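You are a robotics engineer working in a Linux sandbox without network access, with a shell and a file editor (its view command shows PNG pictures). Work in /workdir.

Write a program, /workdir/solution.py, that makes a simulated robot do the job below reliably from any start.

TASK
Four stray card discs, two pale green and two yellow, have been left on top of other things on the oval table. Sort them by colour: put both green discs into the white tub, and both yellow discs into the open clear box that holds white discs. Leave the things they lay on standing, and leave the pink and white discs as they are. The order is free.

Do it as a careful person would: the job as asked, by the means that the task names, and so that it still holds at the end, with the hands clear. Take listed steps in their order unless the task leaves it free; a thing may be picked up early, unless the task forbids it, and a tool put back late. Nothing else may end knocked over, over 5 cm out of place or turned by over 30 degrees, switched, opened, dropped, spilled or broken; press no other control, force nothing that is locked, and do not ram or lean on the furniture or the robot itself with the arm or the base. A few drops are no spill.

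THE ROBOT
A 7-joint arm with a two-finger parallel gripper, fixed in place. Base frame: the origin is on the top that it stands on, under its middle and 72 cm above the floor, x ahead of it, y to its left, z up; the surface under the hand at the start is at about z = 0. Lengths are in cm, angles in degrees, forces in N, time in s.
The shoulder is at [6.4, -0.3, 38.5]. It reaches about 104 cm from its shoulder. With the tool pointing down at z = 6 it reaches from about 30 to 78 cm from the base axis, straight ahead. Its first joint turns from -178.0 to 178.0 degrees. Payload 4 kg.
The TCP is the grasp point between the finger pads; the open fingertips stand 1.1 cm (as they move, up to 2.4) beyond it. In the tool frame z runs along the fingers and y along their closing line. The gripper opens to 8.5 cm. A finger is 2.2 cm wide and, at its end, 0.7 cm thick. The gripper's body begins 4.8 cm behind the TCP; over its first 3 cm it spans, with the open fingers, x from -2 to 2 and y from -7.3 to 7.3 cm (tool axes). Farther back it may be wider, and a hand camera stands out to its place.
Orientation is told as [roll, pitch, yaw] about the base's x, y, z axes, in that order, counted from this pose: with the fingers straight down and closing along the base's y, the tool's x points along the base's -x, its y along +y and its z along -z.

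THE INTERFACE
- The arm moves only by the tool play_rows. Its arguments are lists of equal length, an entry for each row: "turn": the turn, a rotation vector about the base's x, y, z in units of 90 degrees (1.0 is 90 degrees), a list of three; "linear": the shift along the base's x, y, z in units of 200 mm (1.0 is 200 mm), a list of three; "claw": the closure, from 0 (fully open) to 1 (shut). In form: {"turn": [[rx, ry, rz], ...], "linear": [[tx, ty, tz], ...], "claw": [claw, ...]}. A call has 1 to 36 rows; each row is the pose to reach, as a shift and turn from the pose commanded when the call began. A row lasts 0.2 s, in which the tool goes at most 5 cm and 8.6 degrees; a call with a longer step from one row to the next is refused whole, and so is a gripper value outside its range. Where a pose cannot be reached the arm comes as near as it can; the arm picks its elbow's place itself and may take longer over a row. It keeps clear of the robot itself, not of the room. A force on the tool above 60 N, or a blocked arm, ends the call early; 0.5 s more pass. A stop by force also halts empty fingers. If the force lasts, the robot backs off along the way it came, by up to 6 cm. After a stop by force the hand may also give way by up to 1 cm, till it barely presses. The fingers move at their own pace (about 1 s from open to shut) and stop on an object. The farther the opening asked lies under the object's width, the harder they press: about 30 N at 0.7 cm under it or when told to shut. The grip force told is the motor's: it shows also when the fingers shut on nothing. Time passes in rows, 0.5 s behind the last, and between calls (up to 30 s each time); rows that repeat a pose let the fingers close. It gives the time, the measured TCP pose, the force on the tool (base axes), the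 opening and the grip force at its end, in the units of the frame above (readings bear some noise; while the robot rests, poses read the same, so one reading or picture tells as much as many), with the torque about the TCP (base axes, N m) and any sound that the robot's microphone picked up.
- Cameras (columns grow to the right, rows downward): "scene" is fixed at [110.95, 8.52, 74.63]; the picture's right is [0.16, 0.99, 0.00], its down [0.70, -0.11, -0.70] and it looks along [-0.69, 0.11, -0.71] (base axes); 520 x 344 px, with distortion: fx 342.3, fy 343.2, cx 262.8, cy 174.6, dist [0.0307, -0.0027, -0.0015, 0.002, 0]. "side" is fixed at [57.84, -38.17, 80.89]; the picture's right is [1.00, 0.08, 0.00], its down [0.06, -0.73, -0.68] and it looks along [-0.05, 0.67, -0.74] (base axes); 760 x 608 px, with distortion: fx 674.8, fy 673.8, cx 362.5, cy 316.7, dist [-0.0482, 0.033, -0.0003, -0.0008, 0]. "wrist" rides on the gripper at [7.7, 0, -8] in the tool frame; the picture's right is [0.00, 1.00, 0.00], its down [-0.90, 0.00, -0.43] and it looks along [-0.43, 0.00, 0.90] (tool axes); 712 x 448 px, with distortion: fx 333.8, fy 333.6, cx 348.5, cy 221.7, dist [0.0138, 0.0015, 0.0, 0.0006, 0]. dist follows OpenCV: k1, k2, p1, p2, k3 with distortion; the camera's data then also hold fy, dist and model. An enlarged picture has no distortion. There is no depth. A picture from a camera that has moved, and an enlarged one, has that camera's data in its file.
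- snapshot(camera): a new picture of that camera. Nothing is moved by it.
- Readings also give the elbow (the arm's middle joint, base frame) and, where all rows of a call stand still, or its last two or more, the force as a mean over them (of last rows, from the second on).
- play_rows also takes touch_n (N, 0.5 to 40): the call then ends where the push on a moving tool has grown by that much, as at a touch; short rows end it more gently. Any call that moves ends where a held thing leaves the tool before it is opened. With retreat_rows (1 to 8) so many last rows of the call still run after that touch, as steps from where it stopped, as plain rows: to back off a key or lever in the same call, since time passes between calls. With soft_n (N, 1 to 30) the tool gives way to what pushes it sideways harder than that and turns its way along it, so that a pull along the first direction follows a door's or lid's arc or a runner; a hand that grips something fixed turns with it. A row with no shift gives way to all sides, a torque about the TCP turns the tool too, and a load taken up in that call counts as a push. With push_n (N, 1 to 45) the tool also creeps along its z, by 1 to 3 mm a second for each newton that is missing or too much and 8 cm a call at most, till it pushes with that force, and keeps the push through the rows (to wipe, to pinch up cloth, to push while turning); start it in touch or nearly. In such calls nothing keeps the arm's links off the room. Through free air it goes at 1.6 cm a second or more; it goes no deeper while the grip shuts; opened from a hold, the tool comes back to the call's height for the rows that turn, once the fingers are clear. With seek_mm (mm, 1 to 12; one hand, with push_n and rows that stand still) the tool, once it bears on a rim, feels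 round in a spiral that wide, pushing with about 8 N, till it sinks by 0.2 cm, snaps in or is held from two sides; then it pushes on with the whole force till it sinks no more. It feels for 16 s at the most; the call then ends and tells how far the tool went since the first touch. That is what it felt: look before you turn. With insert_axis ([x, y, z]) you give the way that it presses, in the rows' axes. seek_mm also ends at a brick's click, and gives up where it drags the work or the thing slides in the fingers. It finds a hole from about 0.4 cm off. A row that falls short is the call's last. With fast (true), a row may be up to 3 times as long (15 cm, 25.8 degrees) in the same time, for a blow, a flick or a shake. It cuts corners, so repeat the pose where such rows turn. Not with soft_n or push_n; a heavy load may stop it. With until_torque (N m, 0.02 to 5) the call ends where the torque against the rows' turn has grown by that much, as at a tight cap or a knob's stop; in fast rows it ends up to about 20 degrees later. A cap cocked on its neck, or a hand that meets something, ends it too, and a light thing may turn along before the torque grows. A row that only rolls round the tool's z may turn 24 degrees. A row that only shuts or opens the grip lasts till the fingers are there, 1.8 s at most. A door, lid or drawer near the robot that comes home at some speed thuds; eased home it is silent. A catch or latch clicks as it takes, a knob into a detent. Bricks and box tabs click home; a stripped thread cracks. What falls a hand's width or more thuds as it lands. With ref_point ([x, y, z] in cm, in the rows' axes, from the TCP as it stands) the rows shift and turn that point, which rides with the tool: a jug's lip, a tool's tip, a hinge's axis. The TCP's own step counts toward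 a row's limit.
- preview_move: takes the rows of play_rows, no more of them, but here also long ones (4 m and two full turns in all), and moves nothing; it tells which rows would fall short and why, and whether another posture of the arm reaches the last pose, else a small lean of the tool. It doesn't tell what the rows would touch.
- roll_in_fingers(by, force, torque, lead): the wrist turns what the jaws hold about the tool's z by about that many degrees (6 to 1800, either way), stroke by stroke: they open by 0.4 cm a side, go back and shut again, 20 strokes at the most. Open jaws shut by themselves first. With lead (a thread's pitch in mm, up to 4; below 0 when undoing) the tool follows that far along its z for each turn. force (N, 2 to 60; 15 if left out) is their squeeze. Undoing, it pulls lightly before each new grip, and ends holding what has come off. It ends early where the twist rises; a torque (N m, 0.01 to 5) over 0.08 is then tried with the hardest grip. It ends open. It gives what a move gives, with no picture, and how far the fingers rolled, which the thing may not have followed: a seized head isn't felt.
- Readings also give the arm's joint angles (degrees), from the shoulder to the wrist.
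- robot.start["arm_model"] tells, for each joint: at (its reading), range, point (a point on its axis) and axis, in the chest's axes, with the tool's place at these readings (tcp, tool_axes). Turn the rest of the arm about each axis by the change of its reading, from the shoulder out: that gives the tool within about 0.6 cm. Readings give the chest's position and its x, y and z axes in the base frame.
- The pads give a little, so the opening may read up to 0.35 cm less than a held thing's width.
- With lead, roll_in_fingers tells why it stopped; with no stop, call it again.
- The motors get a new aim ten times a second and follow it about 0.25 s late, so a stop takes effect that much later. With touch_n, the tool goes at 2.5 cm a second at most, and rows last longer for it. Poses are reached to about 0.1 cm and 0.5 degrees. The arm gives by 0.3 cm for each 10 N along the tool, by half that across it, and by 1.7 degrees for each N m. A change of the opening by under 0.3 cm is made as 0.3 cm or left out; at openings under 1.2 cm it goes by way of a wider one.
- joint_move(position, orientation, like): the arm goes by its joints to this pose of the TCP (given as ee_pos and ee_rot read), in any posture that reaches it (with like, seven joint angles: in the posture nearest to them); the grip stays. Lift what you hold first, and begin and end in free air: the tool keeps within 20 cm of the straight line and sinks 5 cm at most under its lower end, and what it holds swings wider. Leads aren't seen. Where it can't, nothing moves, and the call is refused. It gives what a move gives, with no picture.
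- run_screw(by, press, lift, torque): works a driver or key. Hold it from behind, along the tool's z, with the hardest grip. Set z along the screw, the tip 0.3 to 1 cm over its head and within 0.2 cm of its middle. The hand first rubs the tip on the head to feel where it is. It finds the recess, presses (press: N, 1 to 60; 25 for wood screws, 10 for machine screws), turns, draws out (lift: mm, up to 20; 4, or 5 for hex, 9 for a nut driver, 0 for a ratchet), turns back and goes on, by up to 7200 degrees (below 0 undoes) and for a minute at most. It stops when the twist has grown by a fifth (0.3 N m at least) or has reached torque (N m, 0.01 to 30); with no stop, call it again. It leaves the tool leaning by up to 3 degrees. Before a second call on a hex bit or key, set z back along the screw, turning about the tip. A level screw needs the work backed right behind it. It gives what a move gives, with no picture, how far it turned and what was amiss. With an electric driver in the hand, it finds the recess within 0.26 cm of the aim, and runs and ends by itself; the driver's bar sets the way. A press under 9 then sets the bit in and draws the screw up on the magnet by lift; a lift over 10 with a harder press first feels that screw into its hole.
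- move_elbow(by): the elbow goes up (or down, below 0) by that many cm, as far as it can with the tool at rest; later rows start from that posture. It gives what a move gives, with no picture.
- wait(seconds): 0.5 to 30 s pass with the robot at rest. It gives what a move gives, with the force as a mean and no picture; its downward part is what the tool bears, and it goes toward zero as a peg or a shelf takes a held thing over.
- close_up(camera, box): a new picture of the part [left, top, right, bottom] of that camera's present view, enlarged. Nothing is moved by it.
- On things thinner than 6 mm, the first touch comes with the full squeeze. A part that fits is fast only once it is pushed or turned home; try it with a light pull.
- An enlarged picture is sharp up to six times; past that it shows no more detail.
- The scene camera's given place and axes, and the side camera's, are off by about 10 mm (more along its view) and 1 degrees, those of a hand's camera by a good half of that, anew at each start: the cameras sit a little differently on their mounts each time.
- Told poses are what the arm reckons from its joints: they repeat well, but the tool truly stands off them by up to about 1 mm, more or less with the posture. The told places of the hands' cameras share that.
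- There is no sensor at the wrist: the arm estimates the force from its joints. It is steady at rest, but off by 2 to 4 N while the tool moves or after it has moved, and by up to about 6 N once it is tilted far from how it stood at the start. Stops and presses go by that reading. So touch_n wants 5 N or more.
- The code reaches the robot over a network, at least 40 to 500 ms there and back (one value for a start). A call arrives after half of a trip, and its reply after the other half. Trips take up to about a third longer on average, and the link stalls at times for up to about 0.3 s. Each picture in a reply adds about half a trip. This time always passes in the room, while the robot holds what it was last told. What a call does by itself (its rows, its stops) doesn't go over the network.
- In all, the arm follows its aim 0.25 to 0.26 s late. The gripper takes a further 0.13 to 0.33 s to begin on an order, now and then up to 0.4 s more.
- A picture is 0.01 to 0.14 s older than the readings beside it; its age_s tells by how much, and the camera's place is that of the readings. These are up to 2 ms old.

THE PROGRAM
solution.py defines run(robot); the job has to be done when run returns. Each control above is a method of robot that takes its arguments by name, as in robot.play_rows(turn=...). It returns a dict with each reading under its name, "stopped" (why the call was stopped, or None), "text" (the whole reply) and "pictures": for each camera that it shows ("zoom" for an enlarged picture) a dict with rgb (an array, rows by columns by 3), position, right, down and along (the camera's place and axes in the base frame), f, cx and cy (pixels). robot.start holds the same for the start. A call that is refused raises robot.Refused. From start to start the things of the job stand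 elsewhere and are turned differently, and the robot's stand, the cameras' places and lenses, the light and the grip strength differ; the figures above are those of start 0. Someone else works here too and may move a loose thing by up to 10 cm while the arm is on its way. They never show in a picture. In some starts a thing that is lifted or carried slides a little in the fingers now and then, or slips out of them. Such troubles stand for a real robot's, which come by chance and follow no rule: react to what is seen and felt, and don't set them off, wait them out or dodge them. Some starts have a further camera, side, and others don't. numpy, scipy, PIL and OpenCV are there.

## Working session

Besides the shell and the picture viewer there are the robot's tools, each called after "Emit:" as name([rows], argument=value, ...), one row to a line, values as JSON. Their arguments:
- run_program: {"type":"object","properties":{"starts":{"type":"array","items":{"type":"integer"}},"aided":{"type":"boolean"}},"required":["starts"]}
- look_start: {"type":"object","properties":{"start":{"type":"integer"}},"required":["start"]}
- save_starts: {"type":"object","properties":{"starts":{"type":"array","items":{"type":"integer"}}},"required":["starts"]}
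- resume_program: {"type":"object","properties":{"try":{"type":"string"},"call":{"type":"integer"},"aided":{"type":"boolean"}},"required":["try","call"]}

Start 0 reads:
time: 0.0
ee_pos: [36.55, 35.97, 40.26]
ee_rot: [0.0, 0.0, 0.0]
contact_force: [0.0, 0.0, 0.0]
ft_torque: [0.0, 0.0, 0.0]
finger_gap: 8.51
grip_force: 0.1
joint angles: [55.2, 22.8, 8.8, 78.4, -3.5, 79.1, 133.6]
elbow: [15.8, 13.22, 77.18]
chest position: [-0.01, -0.01, 38.47]
chest axes: [[1.0, 0.0004, 0.0], [-0.0004, 1.0, 0.0], [0.0, 0.0, 1.0]]
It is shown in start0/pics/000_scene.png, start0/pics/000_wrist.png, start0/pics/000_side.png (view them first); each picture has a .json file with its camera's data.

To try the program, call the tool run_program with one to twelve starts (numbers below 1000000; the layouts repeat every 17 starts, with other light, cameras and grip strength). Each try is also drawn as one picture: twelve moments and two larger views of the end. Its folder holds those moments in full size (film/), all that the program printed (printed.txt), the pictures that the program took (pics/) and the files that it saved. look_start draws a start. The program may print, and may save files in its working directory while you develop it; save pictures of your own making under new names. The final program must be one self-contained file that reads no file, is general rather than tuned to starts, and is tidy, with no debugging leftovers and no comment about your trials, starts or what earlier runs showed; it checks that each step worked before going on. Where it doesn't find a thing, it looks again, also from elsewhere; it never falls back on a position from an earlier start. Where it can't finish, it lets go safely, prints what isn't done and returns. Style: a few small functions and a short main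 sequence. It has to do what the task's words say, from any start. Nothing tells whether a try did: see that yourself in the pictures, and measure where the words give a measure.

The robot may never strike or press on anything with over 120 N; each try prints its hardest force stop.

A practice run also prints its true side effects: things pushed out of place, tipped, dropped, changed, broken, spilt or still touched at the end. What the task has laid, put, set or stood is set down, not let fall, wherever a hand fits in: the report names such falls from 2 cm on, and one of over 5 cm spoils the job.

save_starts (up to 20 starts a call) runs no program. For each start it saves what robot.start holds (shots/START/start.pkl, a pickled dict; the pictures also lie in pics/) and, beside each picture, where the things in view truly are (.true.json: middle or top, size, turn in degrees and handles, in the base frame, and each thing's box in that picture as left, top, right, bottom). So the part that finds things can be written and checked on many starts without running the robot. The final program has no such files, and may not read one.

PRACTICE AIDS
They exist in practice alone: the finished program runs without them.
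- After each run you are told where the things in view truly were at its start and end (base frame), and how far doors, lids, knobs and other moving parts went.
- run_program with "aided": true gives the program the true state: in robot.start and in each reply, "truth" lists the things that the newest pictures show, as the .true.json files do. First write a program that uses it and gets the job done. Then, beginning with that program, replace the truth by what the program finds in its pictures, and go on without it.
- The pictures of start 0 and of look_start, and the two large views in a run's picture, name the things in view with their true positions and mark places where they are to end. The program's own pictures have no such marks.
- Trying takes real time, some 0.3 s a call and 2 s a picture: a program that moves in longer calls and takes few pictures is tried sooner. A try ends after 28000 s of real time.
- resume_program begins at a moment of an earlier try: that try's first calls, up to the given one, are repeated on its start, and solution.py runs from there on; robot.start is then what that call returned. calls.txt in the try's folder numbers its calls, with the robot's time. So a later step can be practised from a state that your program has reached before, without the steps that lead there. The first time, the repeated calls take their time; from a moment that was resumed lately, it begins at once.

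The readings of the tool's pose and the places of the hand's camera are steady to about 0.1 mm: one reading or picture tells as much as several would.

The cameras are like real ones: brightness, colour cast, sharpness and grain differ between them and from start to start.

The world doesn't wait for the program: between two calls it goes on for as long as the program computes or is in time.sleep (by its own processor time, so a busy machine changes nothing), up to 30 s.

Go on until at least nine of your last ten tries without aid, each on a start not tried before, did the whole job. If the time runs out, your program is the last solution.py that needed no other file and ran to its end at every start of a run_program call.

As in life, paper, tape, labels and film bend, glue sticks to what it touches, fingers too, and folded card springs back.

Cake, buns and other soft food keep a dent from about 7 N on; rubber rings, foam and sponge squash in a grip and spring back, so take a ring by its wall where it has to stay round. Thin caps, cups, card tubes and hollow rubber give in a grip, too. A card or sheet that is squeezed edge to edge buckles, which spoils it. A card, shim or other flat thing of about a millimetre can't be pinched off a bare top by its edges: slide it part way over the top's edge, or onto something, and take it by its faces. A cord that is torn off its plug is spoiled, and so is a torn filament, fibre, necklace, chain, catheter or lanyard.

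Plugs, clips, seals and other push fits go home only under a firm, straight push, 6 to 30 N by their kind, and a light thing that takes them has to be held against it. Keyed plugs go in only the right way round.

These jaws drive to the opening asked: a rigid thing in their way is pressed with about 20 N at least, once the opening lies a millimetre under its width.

```bash
cd /workdir; ls -laR . | head -50; cat start0/pics/*.json; nproc; python3 -c "import cv2, scipy, numpy; print(cv2.__version__, scipy.__version__, numpy.__version__)"; pip list 2>/dev/null
```

```text
.:
total 16
drwxr-xr-x  4 agent agent 4096 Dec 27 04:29 .
drwxr-xr-x 22 root  root  4096 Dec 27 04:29 ..
drwxr-xr-x  2 agent agent 4096 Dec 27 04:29 pics
drwxr-xr-x  3 agent agent 4096 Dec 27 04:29 start0

./pics:
total 8
drwxr-xr-x 2 agent agent 4096 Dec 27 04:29 .
drwxr-xr-x 4 agent agent 4096 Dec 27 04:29 ..

./start0:
total 12
drwxr-xr-x 3 agent agent 4096 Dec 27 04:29 .
drwxr-xr-x 4 agent agent 4096 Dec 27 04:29 ..
drwxr-xr-x 2 agent agent 4096 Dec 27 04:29 pics

./start0/pics:
total 1452
drwxr-xr-x 2 agent agent   4096 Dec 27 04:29 .
drwxr-xr-x 3 agent agent   4096 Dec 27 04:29 ..
-rw-r--r-- 1 agent agent    269 Jan  1  1970 000_scene.json
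-rw-r--r-- 1 agent agent 289738 Jan  1  1970 000_scene.png
-rw-r--r-- 1 agent agent    272 Jan  1  1970 000_side.json
-rw-r--r-- 1 agent agent 669972 Jan  1  1970 000_side.png
-rw-r--r-- 1 agent agent    267 Jan  1  1970 000_wrist.json
-rw-r--r-- 1 agent agent 502354 Jan  1  1970 000_wrist.png
{"position": [110.95, 8.52, 74.63], "right": [0.16, 0.9871, 0.0], "down": [0.7034, -0.114, -0.7016], "along": [-0.6926, 0.1123, -0.7126], "f": 342.3, "cx": 262.8, "cy": 174.6, "fy": 343.2, "dist": [0.0307, -0.0027, -0.0015, 0.002, 0], "model": "radial", "age_s": 0.112}{"position": [57.84, -38.17, 80.89], "right": [0.9969, 0.079, 0.0], "down": [0.0583, -0.7346, -0.676], "along": [-0.0534, 0.6738, -0.7369], "f": 674.8, "cx": 362.5, "cy": 316.7, "fy": 673.8, "dist": [-0.0482, 0.033, -0.0003, -0.0008, 0], "model": "radial", "age_s": 0.088}{"position": [28.94, 35.92, 48.33], "right": [-0.0007, 1.0, -0.0008], "down": [0.9029, 0.001, 0.4298], "along": [0.4298, -0.0003, -0.9029], "f": 333.8, "cx": 348.5, "cy": 221.7, "fy": 333.6, "dist": [0.0138, 0.0015, 0.0, 0.0006, 0], "model": "radial", "age_s": 0.041}2
4.12.0 1.16.1 2.3.5
```

View /workdir/start0/pics/000_scene.png

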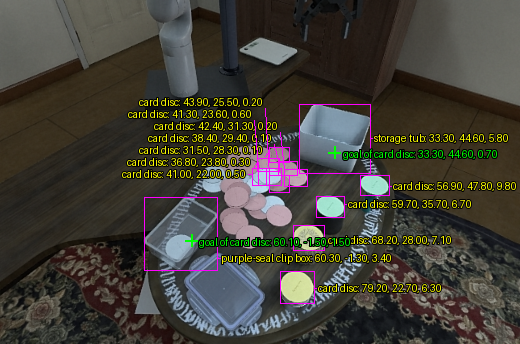

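View /workdir/start0/pics/000_wrist.png

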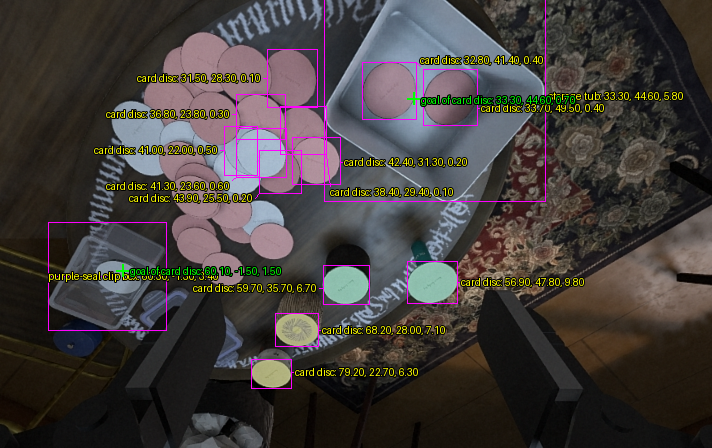

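View /workdir/start0/pics/000_side.png

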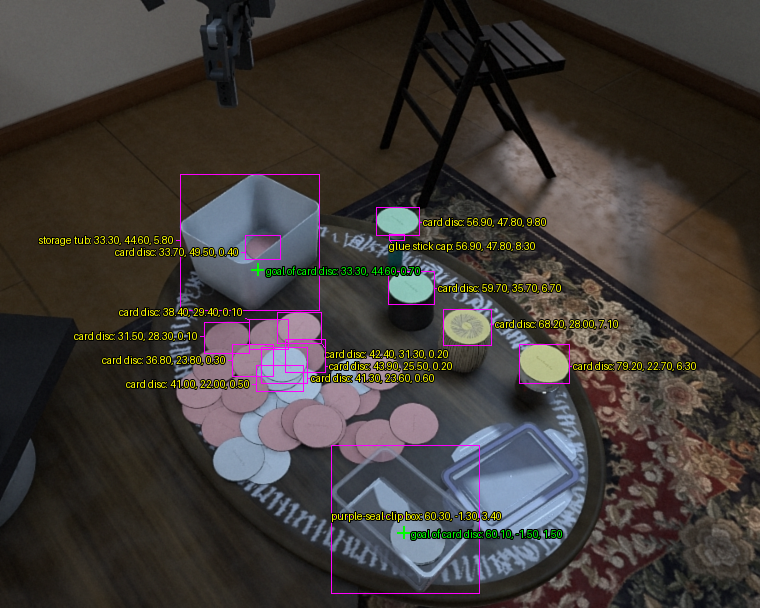

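Emit:
save_starts(starts=[0,1,2,3,4,5,6,7,8,9,10,11,12,13,14,15,16])

```text
shots/0: start.pkl, pics/000_scene.true.json, pics/000_wrist.true.json, pics/000_side.true.json
shots/1: start.pkl, pics/000_scene.true.json, pics/000_wrist.true.json, pics/000_side.true.json
shots/2: start.pkl, pics/000_scene.true.json, pics/000_wrist.true.json, pics/000_side.true.json
shots/3: start.pkl, pics/000_scene.true.json, pics/000_wrist.true.json, pics/000_side.true.json
shots/4: start.pkl, pics/000_scene.true.json, pics/000_wrist.true.json, pics/000_side.true.json
shots/5: start.pkl, pics/000_scene.true.json, pics/000_wrist.true.json, pics/000_side.true.json
shots/6: start.pkl, pics/000_scene.true.json, pics/000_wrist.true.json, pics/000_side.true.json
shots/7: start.pkl, pics/000_scene.true.json, pics/000_wrist.true.json, pics/000_side.true.json
shots/8: start.pkl, pics/000_scene.true.json, pics/000_wrist.true.json, pics/000_side.true.json
shots/9: start.pkl, pics/000_scene.true.json, pics/000_wrist.true.json, pics/000_side.true.json
shots/10: start.pkl, pics/000_scene.true.json, pics/000_wrist.true.json, pics/000_side.true.json
shots/11: start.pkl, pics/000_scene.true.json, pics/000_wrist.true.json, pics/000_side.true.json
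shots/12: start.pkl, pics/000_scene.true.json, pics/000_wrist.true.json, pics/000_side.true.json
shots/13: start.pkl, pics/000_scene.true.json, pics/000_wrist.true.json, pics/000_side.true.json
shots/14: start.pkl, pics/000_scene.true.json, pics/000_wrist.true.json, pics/000_side.true.json
shots/15: start.pkl, pics/000_scene.true.json, pics/000_wrist.true.json, pics/000_side.true.json
shots/16: start.pkl, pics/000_scene.true.json, pics/000_wrist.true.json, pics/000_side.true.json
```

```bash
cd /workdir; ls shots/0/pics; for c in scene wrist side; do echo $c; cat shots/0/pics/000_$c.true.json; echo; done; python3 -c "
import pickle
s=pickle.load(open('shots/0/start.pkl','rb'))
for k,v in s.items():
    if k=='pictures':
        for c,p in v.items(): print(c,{a:(b if a!='rgb' else b.shape) for a,b in p.items()})
    else: print(k,repr(v))
"
```

```text
000_scene.json
000_scene.png
000_scene.true.json
000_side.json
000_side.png
000_side.true.json
000_wrist.json
000_wrist.png
000_wrist.true.json
scene
{"time_s": 0.0, "things": [{"name": "card disc", "centre": [79.2, 22.7, 6.3], "size": [7.0, 7.0, 0.1], "yaw": -45.0, "tilt": 0, "foot_top_z": [6.2, 6.3], "box": [280, 271, 314, 303]}, {"name": "purple-seal clip box", "centre": [60.3, -1.3, 3.4], "size": [15.9, 10.4, 6.0], "yaw": -39.0, "tilt": 5, "foot_top_z": [-0.1, 6.9], "box": [144, 197, 217, 270]}, {"name": "card disc", "centre": [68.2, 28.0, 7.1], "size": [7.0, 7.0, 0.1], "yaw": -45.0, "tilt": 0, "foot_top_z": [7.0, 7.1], "box": [293, 225, 324, 250]}, {"name": "card disc", "centre": [59.7, 35.7, 6.7], "size": [7.0, 7.0, 0.1], "yaw": -45.0, "tilt": 0, "foot_top_z": [6.6, 6.8], "box": [316, 196, 344, 217]}, {"name": "storage tub", "centre": [33.3, 44.6, 5.8], "size": [15.6, 18.7, 11.6], "yaw": -32.0, "tilt": 0, "foot_top_z":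 [0.0, 11.6], "box": [299, 104, 370, 173]}, {"name": "card disc", "centre": [56.9, 47.8, 9.8], "size": [7.0, 7.0, 0.1], "yaw": -45.0, "tilt": 0, "foot_top_z": [9.7, 9.9], "box": [360, 175, 389, 195]}, {"name": "glue stick cap", "centre": [56.9, 47.8, 8.3], "size": [2.5, 2.5, 2.9], "yaw": -45.0, "tilt": 0, "foot_top_z": [6.8, 9.7]}, {"name": "card disc", "centre": [32.8, 41.4, 0.4], "size": [7.0, 7.0, 0.1], "yaw": 134.0, "tilt": 0, "foot_top_z": [0.3, 0.4]}, {"name": "card disc", "centre": [38.4, 29.4, 0.1], "size": [7.0, 7.0, 0.1], "yaw": -43.0, "tilt": 0, "foot_top_z": [0.0, 0.1], "box": [278, 161, 297, 175]}, {"name": "card disc", "centre": [42.4, 31.3, 0.2], "size": [7.0, 7.0, 0.1], "yaw": -109.0, "tilt": 2, "foot_top_z": [0.0, 0.4], "box": [284, 169, 307, 186]}, {"name": "card disc", "centre": [31.5, 28.3, 0.1], "size": [7.0, 7.0, 0.1], "yaw": -118.0, "tilt": 0, "foot_top_z": [0.0, 0.1], "box": [269, 147, 289, 162]}, {"name": "card disc", "centre": [36.8, 23.8, 0.3], "size": [7.0, 7.0, 0.1], "yaw": 13.0, "tilt": 4, "foot_top_z": [-0.1, 0.7], "box": [257, 158, 279, 171]}, {"name": "card disc", "centre": [41.3, 23.6, 0.6], "size": [7.0, 7.0, 0.1], "yaw": -29.0, "tilt": 2, "foot_top_z": [0.3, 0.9], "box": [258, 168, 281, 185]}, {"name": "card disc", "centre": [43.9, 25.5, 0.2], "size": [7.0, 7.0, 0.1], "yaw": 115.0, "tilt": 3, "foot_top_z": [-0.1, 0.6], "box": [269, 175, 289, 192]}, {"name": "card disc", "centre": [33.7, 49.5, 0.4], "size": [7.0, 7.0, 0.1], "yaw": 140.0, "tilt": 0, "foot_top_z": [0.3, 0.4]}, {"name": "card disc", "centre": [41.0, 22.0, 0.5], "size": [7.0, 7.0, 0.1], "yaw": 176.0, "tilt": 2, "foot_top_z": [0.2, 0.8], "box": [252, 168, 266, 185]}]}
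wrist
{"time_s": 0.0, "things": [{"name": "card disc", "centre": [79.2, 22.7, 6.3], "size": [7.0, 7.0, 0.1], "yaw": -45.0, "tilt": 0, "foot_top_z": [6.2, 6.3], "box": [251, 359, 291, 388]}, {"name": "purple-seal clip box", "centre": [60.3, -1.3, 3.4], "size": [15.9, 10.4, 6.0], "yaw": -39.0, "tilt": 5, "foot_top_z": [-0.1, 6.9], "box": [48, 222, 166, 330]}, {"name": "card disc", "centre": [68.2, 28.0, 7.1], "size": [7.0, 7.0, 0.1], "yaw": -45.0, "tilt": 0, "foot_top_z": [7.0, 7.1], "box": [275, 313, 318, 346]}, {"name": "card disc", "centre": [59.7, 35.7, 6.7], "size": [7.0, 7.0, 0.1], "yaw": -45.0, "tilt": 0, "foot_top_z": [6.6, 6.8], "box": [323, 265, 369, 304]}, {"name": "storage tub", "centre": [33.3, 44.6, 5.8], "size": [15.6, 18.7, 11.6], "yaw": -32.0, "tilt": 0, "foot_top_z": [0.0, 11.6], "box": [324, -8, 545, 201]}, {"name": "card disc", "centre": [56.9, 47.8, 9.8], "size": [7.0, 7.0, 0.1], "yaw": -45.0, "tilt": 0, "foot_top_z": [9.7, 9.9], "box": [407, 261, 457, 303]}, {"name": "glue stick cap", "centre": [56.9, 47.8, 8.3], "size": [2.5, 2.5, 2.9], "yaw": -45.0, "tilt": 0, "foot_top_z": [6.8, 9.7]}, {"name": "card disc", "centre": [32.8, 41.4, 0.4], "size": [7.0, 7.0, 0.1], "yaw": 134.0, "tilt": 0, "foot_top_z": [0.3, 0.4], "box": [362, 62, 416, 119]}, {"name": "card disc", "centre": [38.4, 29.4, 0.1], "size": [7.0, 7.0, 0.1], "yaw": -43.0, "tilt": 0, "foot_top_z": [0.0, 0.1], "box": [280, 106, 326, 154]}, {"name": "card disc", "centre": [42.4, 31.3, 0.2], "size": [7.0, 7.0, 0.1], "yaw": -109.0, "tilt": 2, "foot_top_z": [0.0, 0.4], "box": [292, 137, 340, 184]}, {"name": "card disc", "centre": [31.5, 28.3, 0.1], "size": [7.0, 7.0, 0.1], "yaw": -118.0, "tilt": 0, "foot_top_z": [0.0, 0.1], "box": [267, 49, 317, 107]}, {"name": "card disc", "centre": [36.8, 23.8, 0.3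], "size": [7.0, 7.0, 0.1], "yaw": 13.0, "tilt": 4, "foot_top_z": [-0.1, 0.7], "box": [236, 94, 285, 139]}, {"name": "card disc", "centre": [41.3, 23.6, 0.6], "size": [7.0, 7.0, 0.1], "yaw": -29.0, "tilt": 2, "foot_top_z": [0.3, 0.9], "box": [236, 128, 286, 177]}, {"name": "card disc", "centre": [43.9, 25.5, 0.2], "size": [7.0, 7.0, 0.1], "yaw": 115.0, "tilt": 3, "foot_top_z": [-0.1, 0.6], "box": [259, 150, 301, 193]}, {"name": "card disc", "centre": [33.7, 49.5, 0.4], "size": [7.0, 7.0, 0.1], "yaw": 140.0, "tilt": 0, "foot_top_z": [0.3, 0.4], "box": [423, 69, 477, 125]}, {"name": "card disc", "centre": [41.0, 22.0, 0.5], "size": [7.0, 7.0, 0.1], "yaw": 176.0, "tilt": 2, "foot_top_z": [0.2, 0.8], "box": [224, 126, 257, 175]}]}
side
{"time_s": 0.0, "things": [{"name": "card disc", "centre": [79.2, 22.7, 6.3], "size": [7.0, 7.0, 0.1], "yaw": -45.0, "tilt": 0, "foot_top_z": [6.2, 6.3], "box": [519, 344, 569, 383]}, {"name": "purple-seal clip box", "centre": [60.3, -1.3, 3.4], "size": [15.9, 10.4, 6.0], "yaw": -39.0, "tilt": 5, "foot_top_z": [-0.1, 6.9], "box": [331, 445, 479, 593]}, {"name": "card disc", "centre": [68.2, 28.0, 7.1], "size": [7.0, 7.0, 0.1], "yaw": -45.0, "tilt": 0, "foot_top_z": [7.0, 7.1], "box": [443, 309, 491, 345]}, {"name": "card disc", "centre": [59.7, 35.7, 6.7], "size": [7.0, 7.0, 0.1], "yaw": -45.0, "tilt": 0, "foot_top_z": [6.6, 6.8], "box": [388, 271, 434, 304]}, {"name": "storage tub", "centre": [33.3, 44.6, 5.8], "size": [15.6, 18.7, 11.6], "yaw": -32.0, "tilt": 0, "foot_top_z": [0.0, 11.6], "box": [180, 174, 319, 310]}, {"name": "card disc", "centre": [56.9, 47.8, 9.8], "size": [7.0, 7.0, 0.1], "yaw": -45.0, "tilt": 0, "foot_top_z": [9.7, 9.9], "box": [376, 207, 419, 235]}, {"name": "glue stick cap", "centre": [56.9, 47.8, 8.3], "size": [2.5,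 2.5, 2.9], "yaw": -45.0, "tilt": 0, "foot_top_z": [6.8, 9.7], "box": [389, 234, 404, 240]}, {"name": "card disc", "centre": [32.8, 41.4, 0.4], "size": [7.0, 7.0, 0.1], "yaw": 134.0, "tilt": 0, "foot_top_z": [0.3, 0.4]}, {"name": "card disc", "centre": [38.4, 29.4, 0.1], "size": [7.0, 7.0, 0.1], "yaw": -43.0, "tilt": 0, "foot_top_z": [0.0, 0.1], "box": [249, 319, 288, 349]}, {"name": "card disc", "centre": [42.4, 31.3, 0.2], "size": [7.0, 7.0, 0.1], "yaw": -109.0, "tilt": 2, "foot_top_z": [0.0, 0.4], "box": [277, 312, 321, 343]}, {"name": "card disc", "centre": [31.5, 28.3, 0.1], "size": [7.0, 7.0, 0.1], "yaw": -118.0, "tilt": 0, "foot_top_z": [0.0, 0.1], "box": [204, 322, 249, 353]}, {"name": "card disc", "centre": [36.8, 23.8, 0.3], "size": [7.0, 7.0, 0.1], "yaw": 13.0, "tilt": 4, "foot_top_z": [-0.1, 0.7], "box": [232, 344, 273, 376]}, {"name": "card disc", "centre": [41.3, 23.6, 0.6], "size": [7.0, 7.0, 0.1], "yaw": -29.0, "tilt": 2, "foot_top_z": [0.3, 0.9], "box": [261, 347, 307, 383]}, {"name": "card disc", "centre": [43.9, 25.5, 0.2], "size": [7.0, 7.0, 0.1], "yaw": 115.0, "tilt": 3, "foot_top_z": [-0.1, 0.6], "box": [285, 339, 325, 372]}, {"name": "card disc", "centre": [33.7, 49.5, 0.4], "size": [7.0, 7.0, 0.1], "yaw": 140.0, "tilt": 0, "foot_top_z": [0.3, 0.4], "box": [245, 235, 280, 259]}, {"name": "card disc", "centre": [41.0, 22.0, 0.5], "size": [7.0, 7.0, 0.1], "yaw": 176.0, "tilt": 2, "foot_top_z": [0.2, 0.8], "box": [256, 365, 303, 391]}]}
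stopped None
text 'time: 0.0\nee_pos: [36.55, 35.97, 40.26]\nee_rot: [0.0, 0.0, 0.0]\ncontact_force: [0.0, 0.0, 0.0]\nft_torque: [0.0, 0.0, 0.0]\nfinger_gap: 8.51\ngrip_force: 0.1\njoint angles: [55.2, 22.8, 8.8, 78.4, -3.5, 79.1, 133.6]\nelbow: [15.8, 13.22, 77.18]\nchest position: [-0.01, -0.01, 38.47]\nchest axes: [[1.0, 0.0004, 0.0], [-0.0004, 1.0, 0.0], [0.0, 0.0, 1.0]]'
time 0.0
ee_pos [36.55, 35.97, 40.26]
ee_rot [0.0, 0.0, 0.0]
contact_force [0.0, 0.0, 0.0]
ft_torque [0.0, 0.0, 0.0]
finger_gap 8.51
grip_force 0.1
joint angles [55.2, 22.8, 8.8, 78.4, -3.5, 79.1, 133.6]
elbow [15.8, 13.22, 77.18]
chest position [-0.01, -0.01, 38.47]
chest axes [[1.0, 0.0004, 0.0], [-0.0004, 1.0, 0.0], [0.0, 0.0, 1.0]]
scene {'position': array([110.95,   8.52,  74.63]), 'right': array([0.16  , 0.9871, 0.    ]), 'down': array([ 0.7034, -0.114 , -0.7016]), 'along': array([-0.6926,  0.1123, -0.7126]), 'f': 342.3, 'cx': 262.8, 'cy': 174.6, 'fy': 343.2, 'dist': array([ 0.0307, -0.0027, -0.0015,  0.002 ,  0.    ]), 'model': 'radial', 'age_s': 0.112, 'rgb': (344, 520, 3)}
wrist {'position': array([28.94, 35.92, 48.33]), 'right': array([-7.e-04,  1.e+00, -8.e-04]), 'down': array([0.9029, 0.001 , 0.4298]), 'along': array([ 4.298e-01, -3.000e-04, -9.029e-01]), 'f': 333.8, 'cx': 348.5, 'cy': 221.7, 'fy': 333.6, 'dist': array([0.0138, 0.0015, 0.    , 0.0006, 0.    ]), 'model': 'radial', 'age_s': 0.041, 'rgb': (448, 712, 3)}
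side {'position': array([ 57.84, -38.17,  80.89]), 'right': array([0.9969, 0.079 , 0.    ]), 'down': array([ 0.0583, -0.7346, -0.676 ]), 'along': array([-0.0534,  0.6738, -0.7369]), 'f': 674.8, 'cx': 362.5, 'cy': 316.7, 'fy': 673.8, 'dist': array([-0.0482,  0.033 , -0.0003, -0.0008,  0.    ]), 'model': 'radial', 'age_s': 0.088, 'rgb': (608, 760, 3)}
arm_model {'at': [55.22, 22.79, 8.84, 78.45, -3.48, 79.05, 133.61], 'range': [[-175.0, 175.0], [-126.0, 126.0], [-175.0, 175.0], [2.0, 145.0], [-175.0, 175.0], [-117.0, 117.0], [-175.0, 175.0]], 'point': [[6.0, 0.0, -12.83], [6.44, -0.31, 0.0], [11.61, 6.02, 19.4], [15.8, 13.15, 38.76], [29.44, 28.4, 34.75], [36.6, 35.94, 32.73], [36.59, 35.95, 15.99]], 'axis': [[0.0, 0.0, 1.0], [-0.8213, 0.5704, 0.0], [-0.221, -0.3182, -0.9219], [-0.7307, 0.6801, -0.0596], [-0.6771, -0.7109, 0.1903], [-0.7241, 0.6897, 0.0], [0.0003, 0.0003, 1.0]], 'slides': [False, False, False, False, False, False, False], 'tcp': [36.58, 35.95, 1.78], 'tool_axes': [[-1.0, -0.0001, 0.0003], [-0.0001, 1.0, -0.0003], [-0.0003, -0.0003, -1.0]]}
```

View /workdir/shots/0/pics/000_side.png

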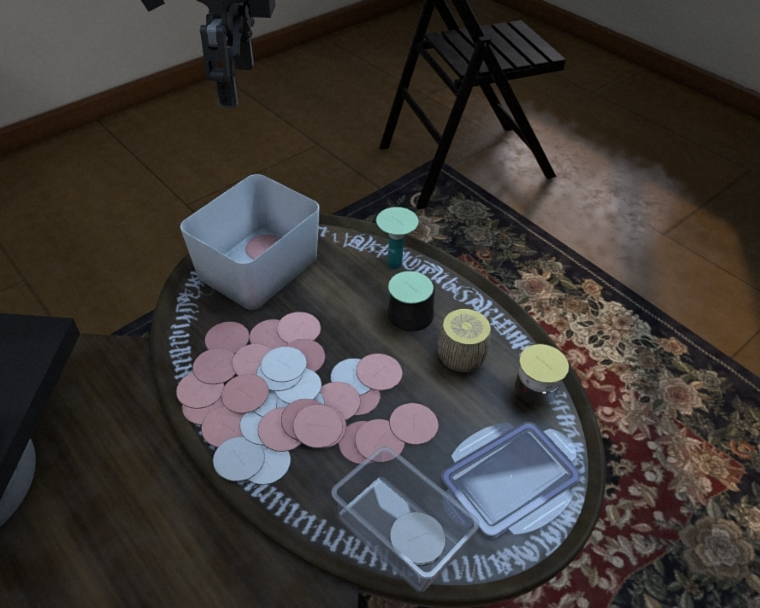

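```bash
cd /workdir; cat > mont.py <<'E'
import cv2,numpy as np,sys
def mont(files,out,cols,scale=1.0,labels=None):
    ims=[]
    for i,f in enumerate(files):
        im=cv2.imread(f) if isinstance(f,str) else f.copy()
        if scale!=1: im=cv2.resize(im,None,fx=scale,fy=scale,interpolation=cv2.INTER_AREA if scale<1 else cv2.INTER_CUBIC)
        cv2.putText(im,str(labels[i] if labels else i),(5,20),0,0.6,(0,255,255),2)
        ims.append(im)
    h=max(i.shape[0] for i in ims);w=max(i.shape[1] for i in ims)
    rows=(len(ims)+cols-1)//cols
    M=np.zeros((rows*h,cols*w,3),np.uint8)
    for i,im in enumerate(ims):
        M[i//cols*h:i//cols*h+im.shape[0],i%cols*w:i%cols*w+im.shape[1]]=im
    cv2.imwrite(out,M)
E
python3 -c "
from mont import *
mont([f'shots/{i}/pics/000_side.png' for i in range(1,7)],'m1.png',3,0.85,list(range(1,7)))
mont([f'shots/{i}/pics/000_side.png' for i in range(7,13)],'m2.png',3,0.85,list(range(7,13)))
mont([f'shots/{i}/pics/000_side.png' for i in range(13,17)],'m3.png',2,0.85,list(range(13,17)))
mont([f'shots/{i}/pics/000_wrist.png' for i in range(0,16)],'m4.png',4,0.68)
mont([f'shots/{i}/pics/000_scene.png' for i in range(0,16)],'m5.png',4,0.9)
import json,pickle
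for i in range(17):
    s=pickle.load(open(f'shots/{i}/start.pkl','rb'))
    print(i,s['ee_pos'],s['ee_rot'],s['joint angles'],s['chest position'],s['pictures']['scene']['position'],s['pictures']['side']['position'])
    seen=[]
    for c in ['scene','wrist','side']:
        for t in json.load(open(f'shots/{i}/pics/000_{c}.true.json'))['things']:
            k=(t['name'],t['centre'])
            if k in seen: continue
            seen.append(k)
            if t['name']=='card disc' and t['centre'][2]<2.5: continue
            print('    ',t['name'],t['centre'],t['size'],t['yaw'],t['tilt'])
"
```

```text
0 [36.55, 35.97, 40.26] [0.0, 0.0, 0.0] [55.2, 22.8, 8.8, 78.4, -3.5, 79.1, 133.6] [-0.01, -0.01, 38.47] [110.95   8.52  74.63] [ 57.84 -38.17  80.89]
     card disc [79.2, 22.7, 6.3] [7.0, 7.0, 0.1] -45.0 0
     purple-seal clip box [60.3, -1.3, 3.4] [15.9, 10.4, 6.0] -39.0 5
     card disc [68.2, 28.0, 7.1] [7.0, 7.0, 0.1] -45.0 0
     card disc [59.7, 35.7, 6.7] [7.0, 7.0, 0.1] -45.0 0
     storage tub [33.3, 44.6, 5.8] [15.6, 18.7, 11.6] -32.0 0
     card disc [56.9, 47.8, 9.8] [7.0, 7.0, 0.1] -45.0 0
     glue stick cap [56.9, 47.8, 8.3] [2.5, 2.5, 2.9] -45.0 0
1 [26.29, 35.88, 39.07] [0.0, 0.0, 0.0] [56.8, 15.5, -4.7, 91.3, 1.3, 73.2, 118.4] [-0.01, -0.01, 38.47] [105.81  14.54  73.1 ] [ 31.96 -45.74  73.18]
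     card disc [72.1, 22.6, 6.3] [7.0, 7.0, 0.1] -45.0 0
     purple-seal clip box [53.2, -1.3, 3.4] [15.9, 10.4, 6.0] -39.0 5
     card disc [61.2, 27.9, 7.1] [7.0, 7.0, 0.1] -45.0 0
     card disc [52.7, 35.7, 6.7] [7.0, 7.0, 0.1] -45.0 0
     storage tub [26.3, 44.6, 5.8] [15.6, 18.7, 11.6] -32.0 0
     card disc [49.9, 47.7, 9.8] [7.0, 7.0, 0.1] -45.0 0
     glue stick cap [49.9, 47.7, 8.3] [2.5, 2.5, 2.9] -45.0 0
2 [54.29, -2.05, 33.11] [0.0, 0.1, -0.1] [-35.5, 39.8, -59.4, 83.5, 34.5, 76.3, 153.7] [-0.01, 0.0, 38.48] [ 98.42 -11.44  77.86] [-17.69  49.58  72.29]
     card disc [75.7, 19.1, 6.3] [7.0, 7.0, 0.1] -45.0 0
     purple-seal clip box [56.7, -4.8, 3.4] [15.9, 10.4, 6.0] -39.0 5
     card disc [64.7, 24.4, 7.1] [7.0, 7.0, 0.1] -45.0 0
     card disc [56.2, 32.2, 6.7] [7.0, 7.0, 0.1] -45.0 0
     storage tub [29.8, 41.1, 5.8] [15.6, 18.7, 11.6] -32.0 0
     card disc [53.4, 44.2, 9.8] [7.0, 7.0, 0.1] -45.0 0Traceback (most recent call last):
  File "<string>", line 19, in <module>
    print('    ',t['name'],t['centre'],t['size'],t['yaw'],t['tilt'])
                                       ~^^^^^^^^
KeyError: 'size'
```

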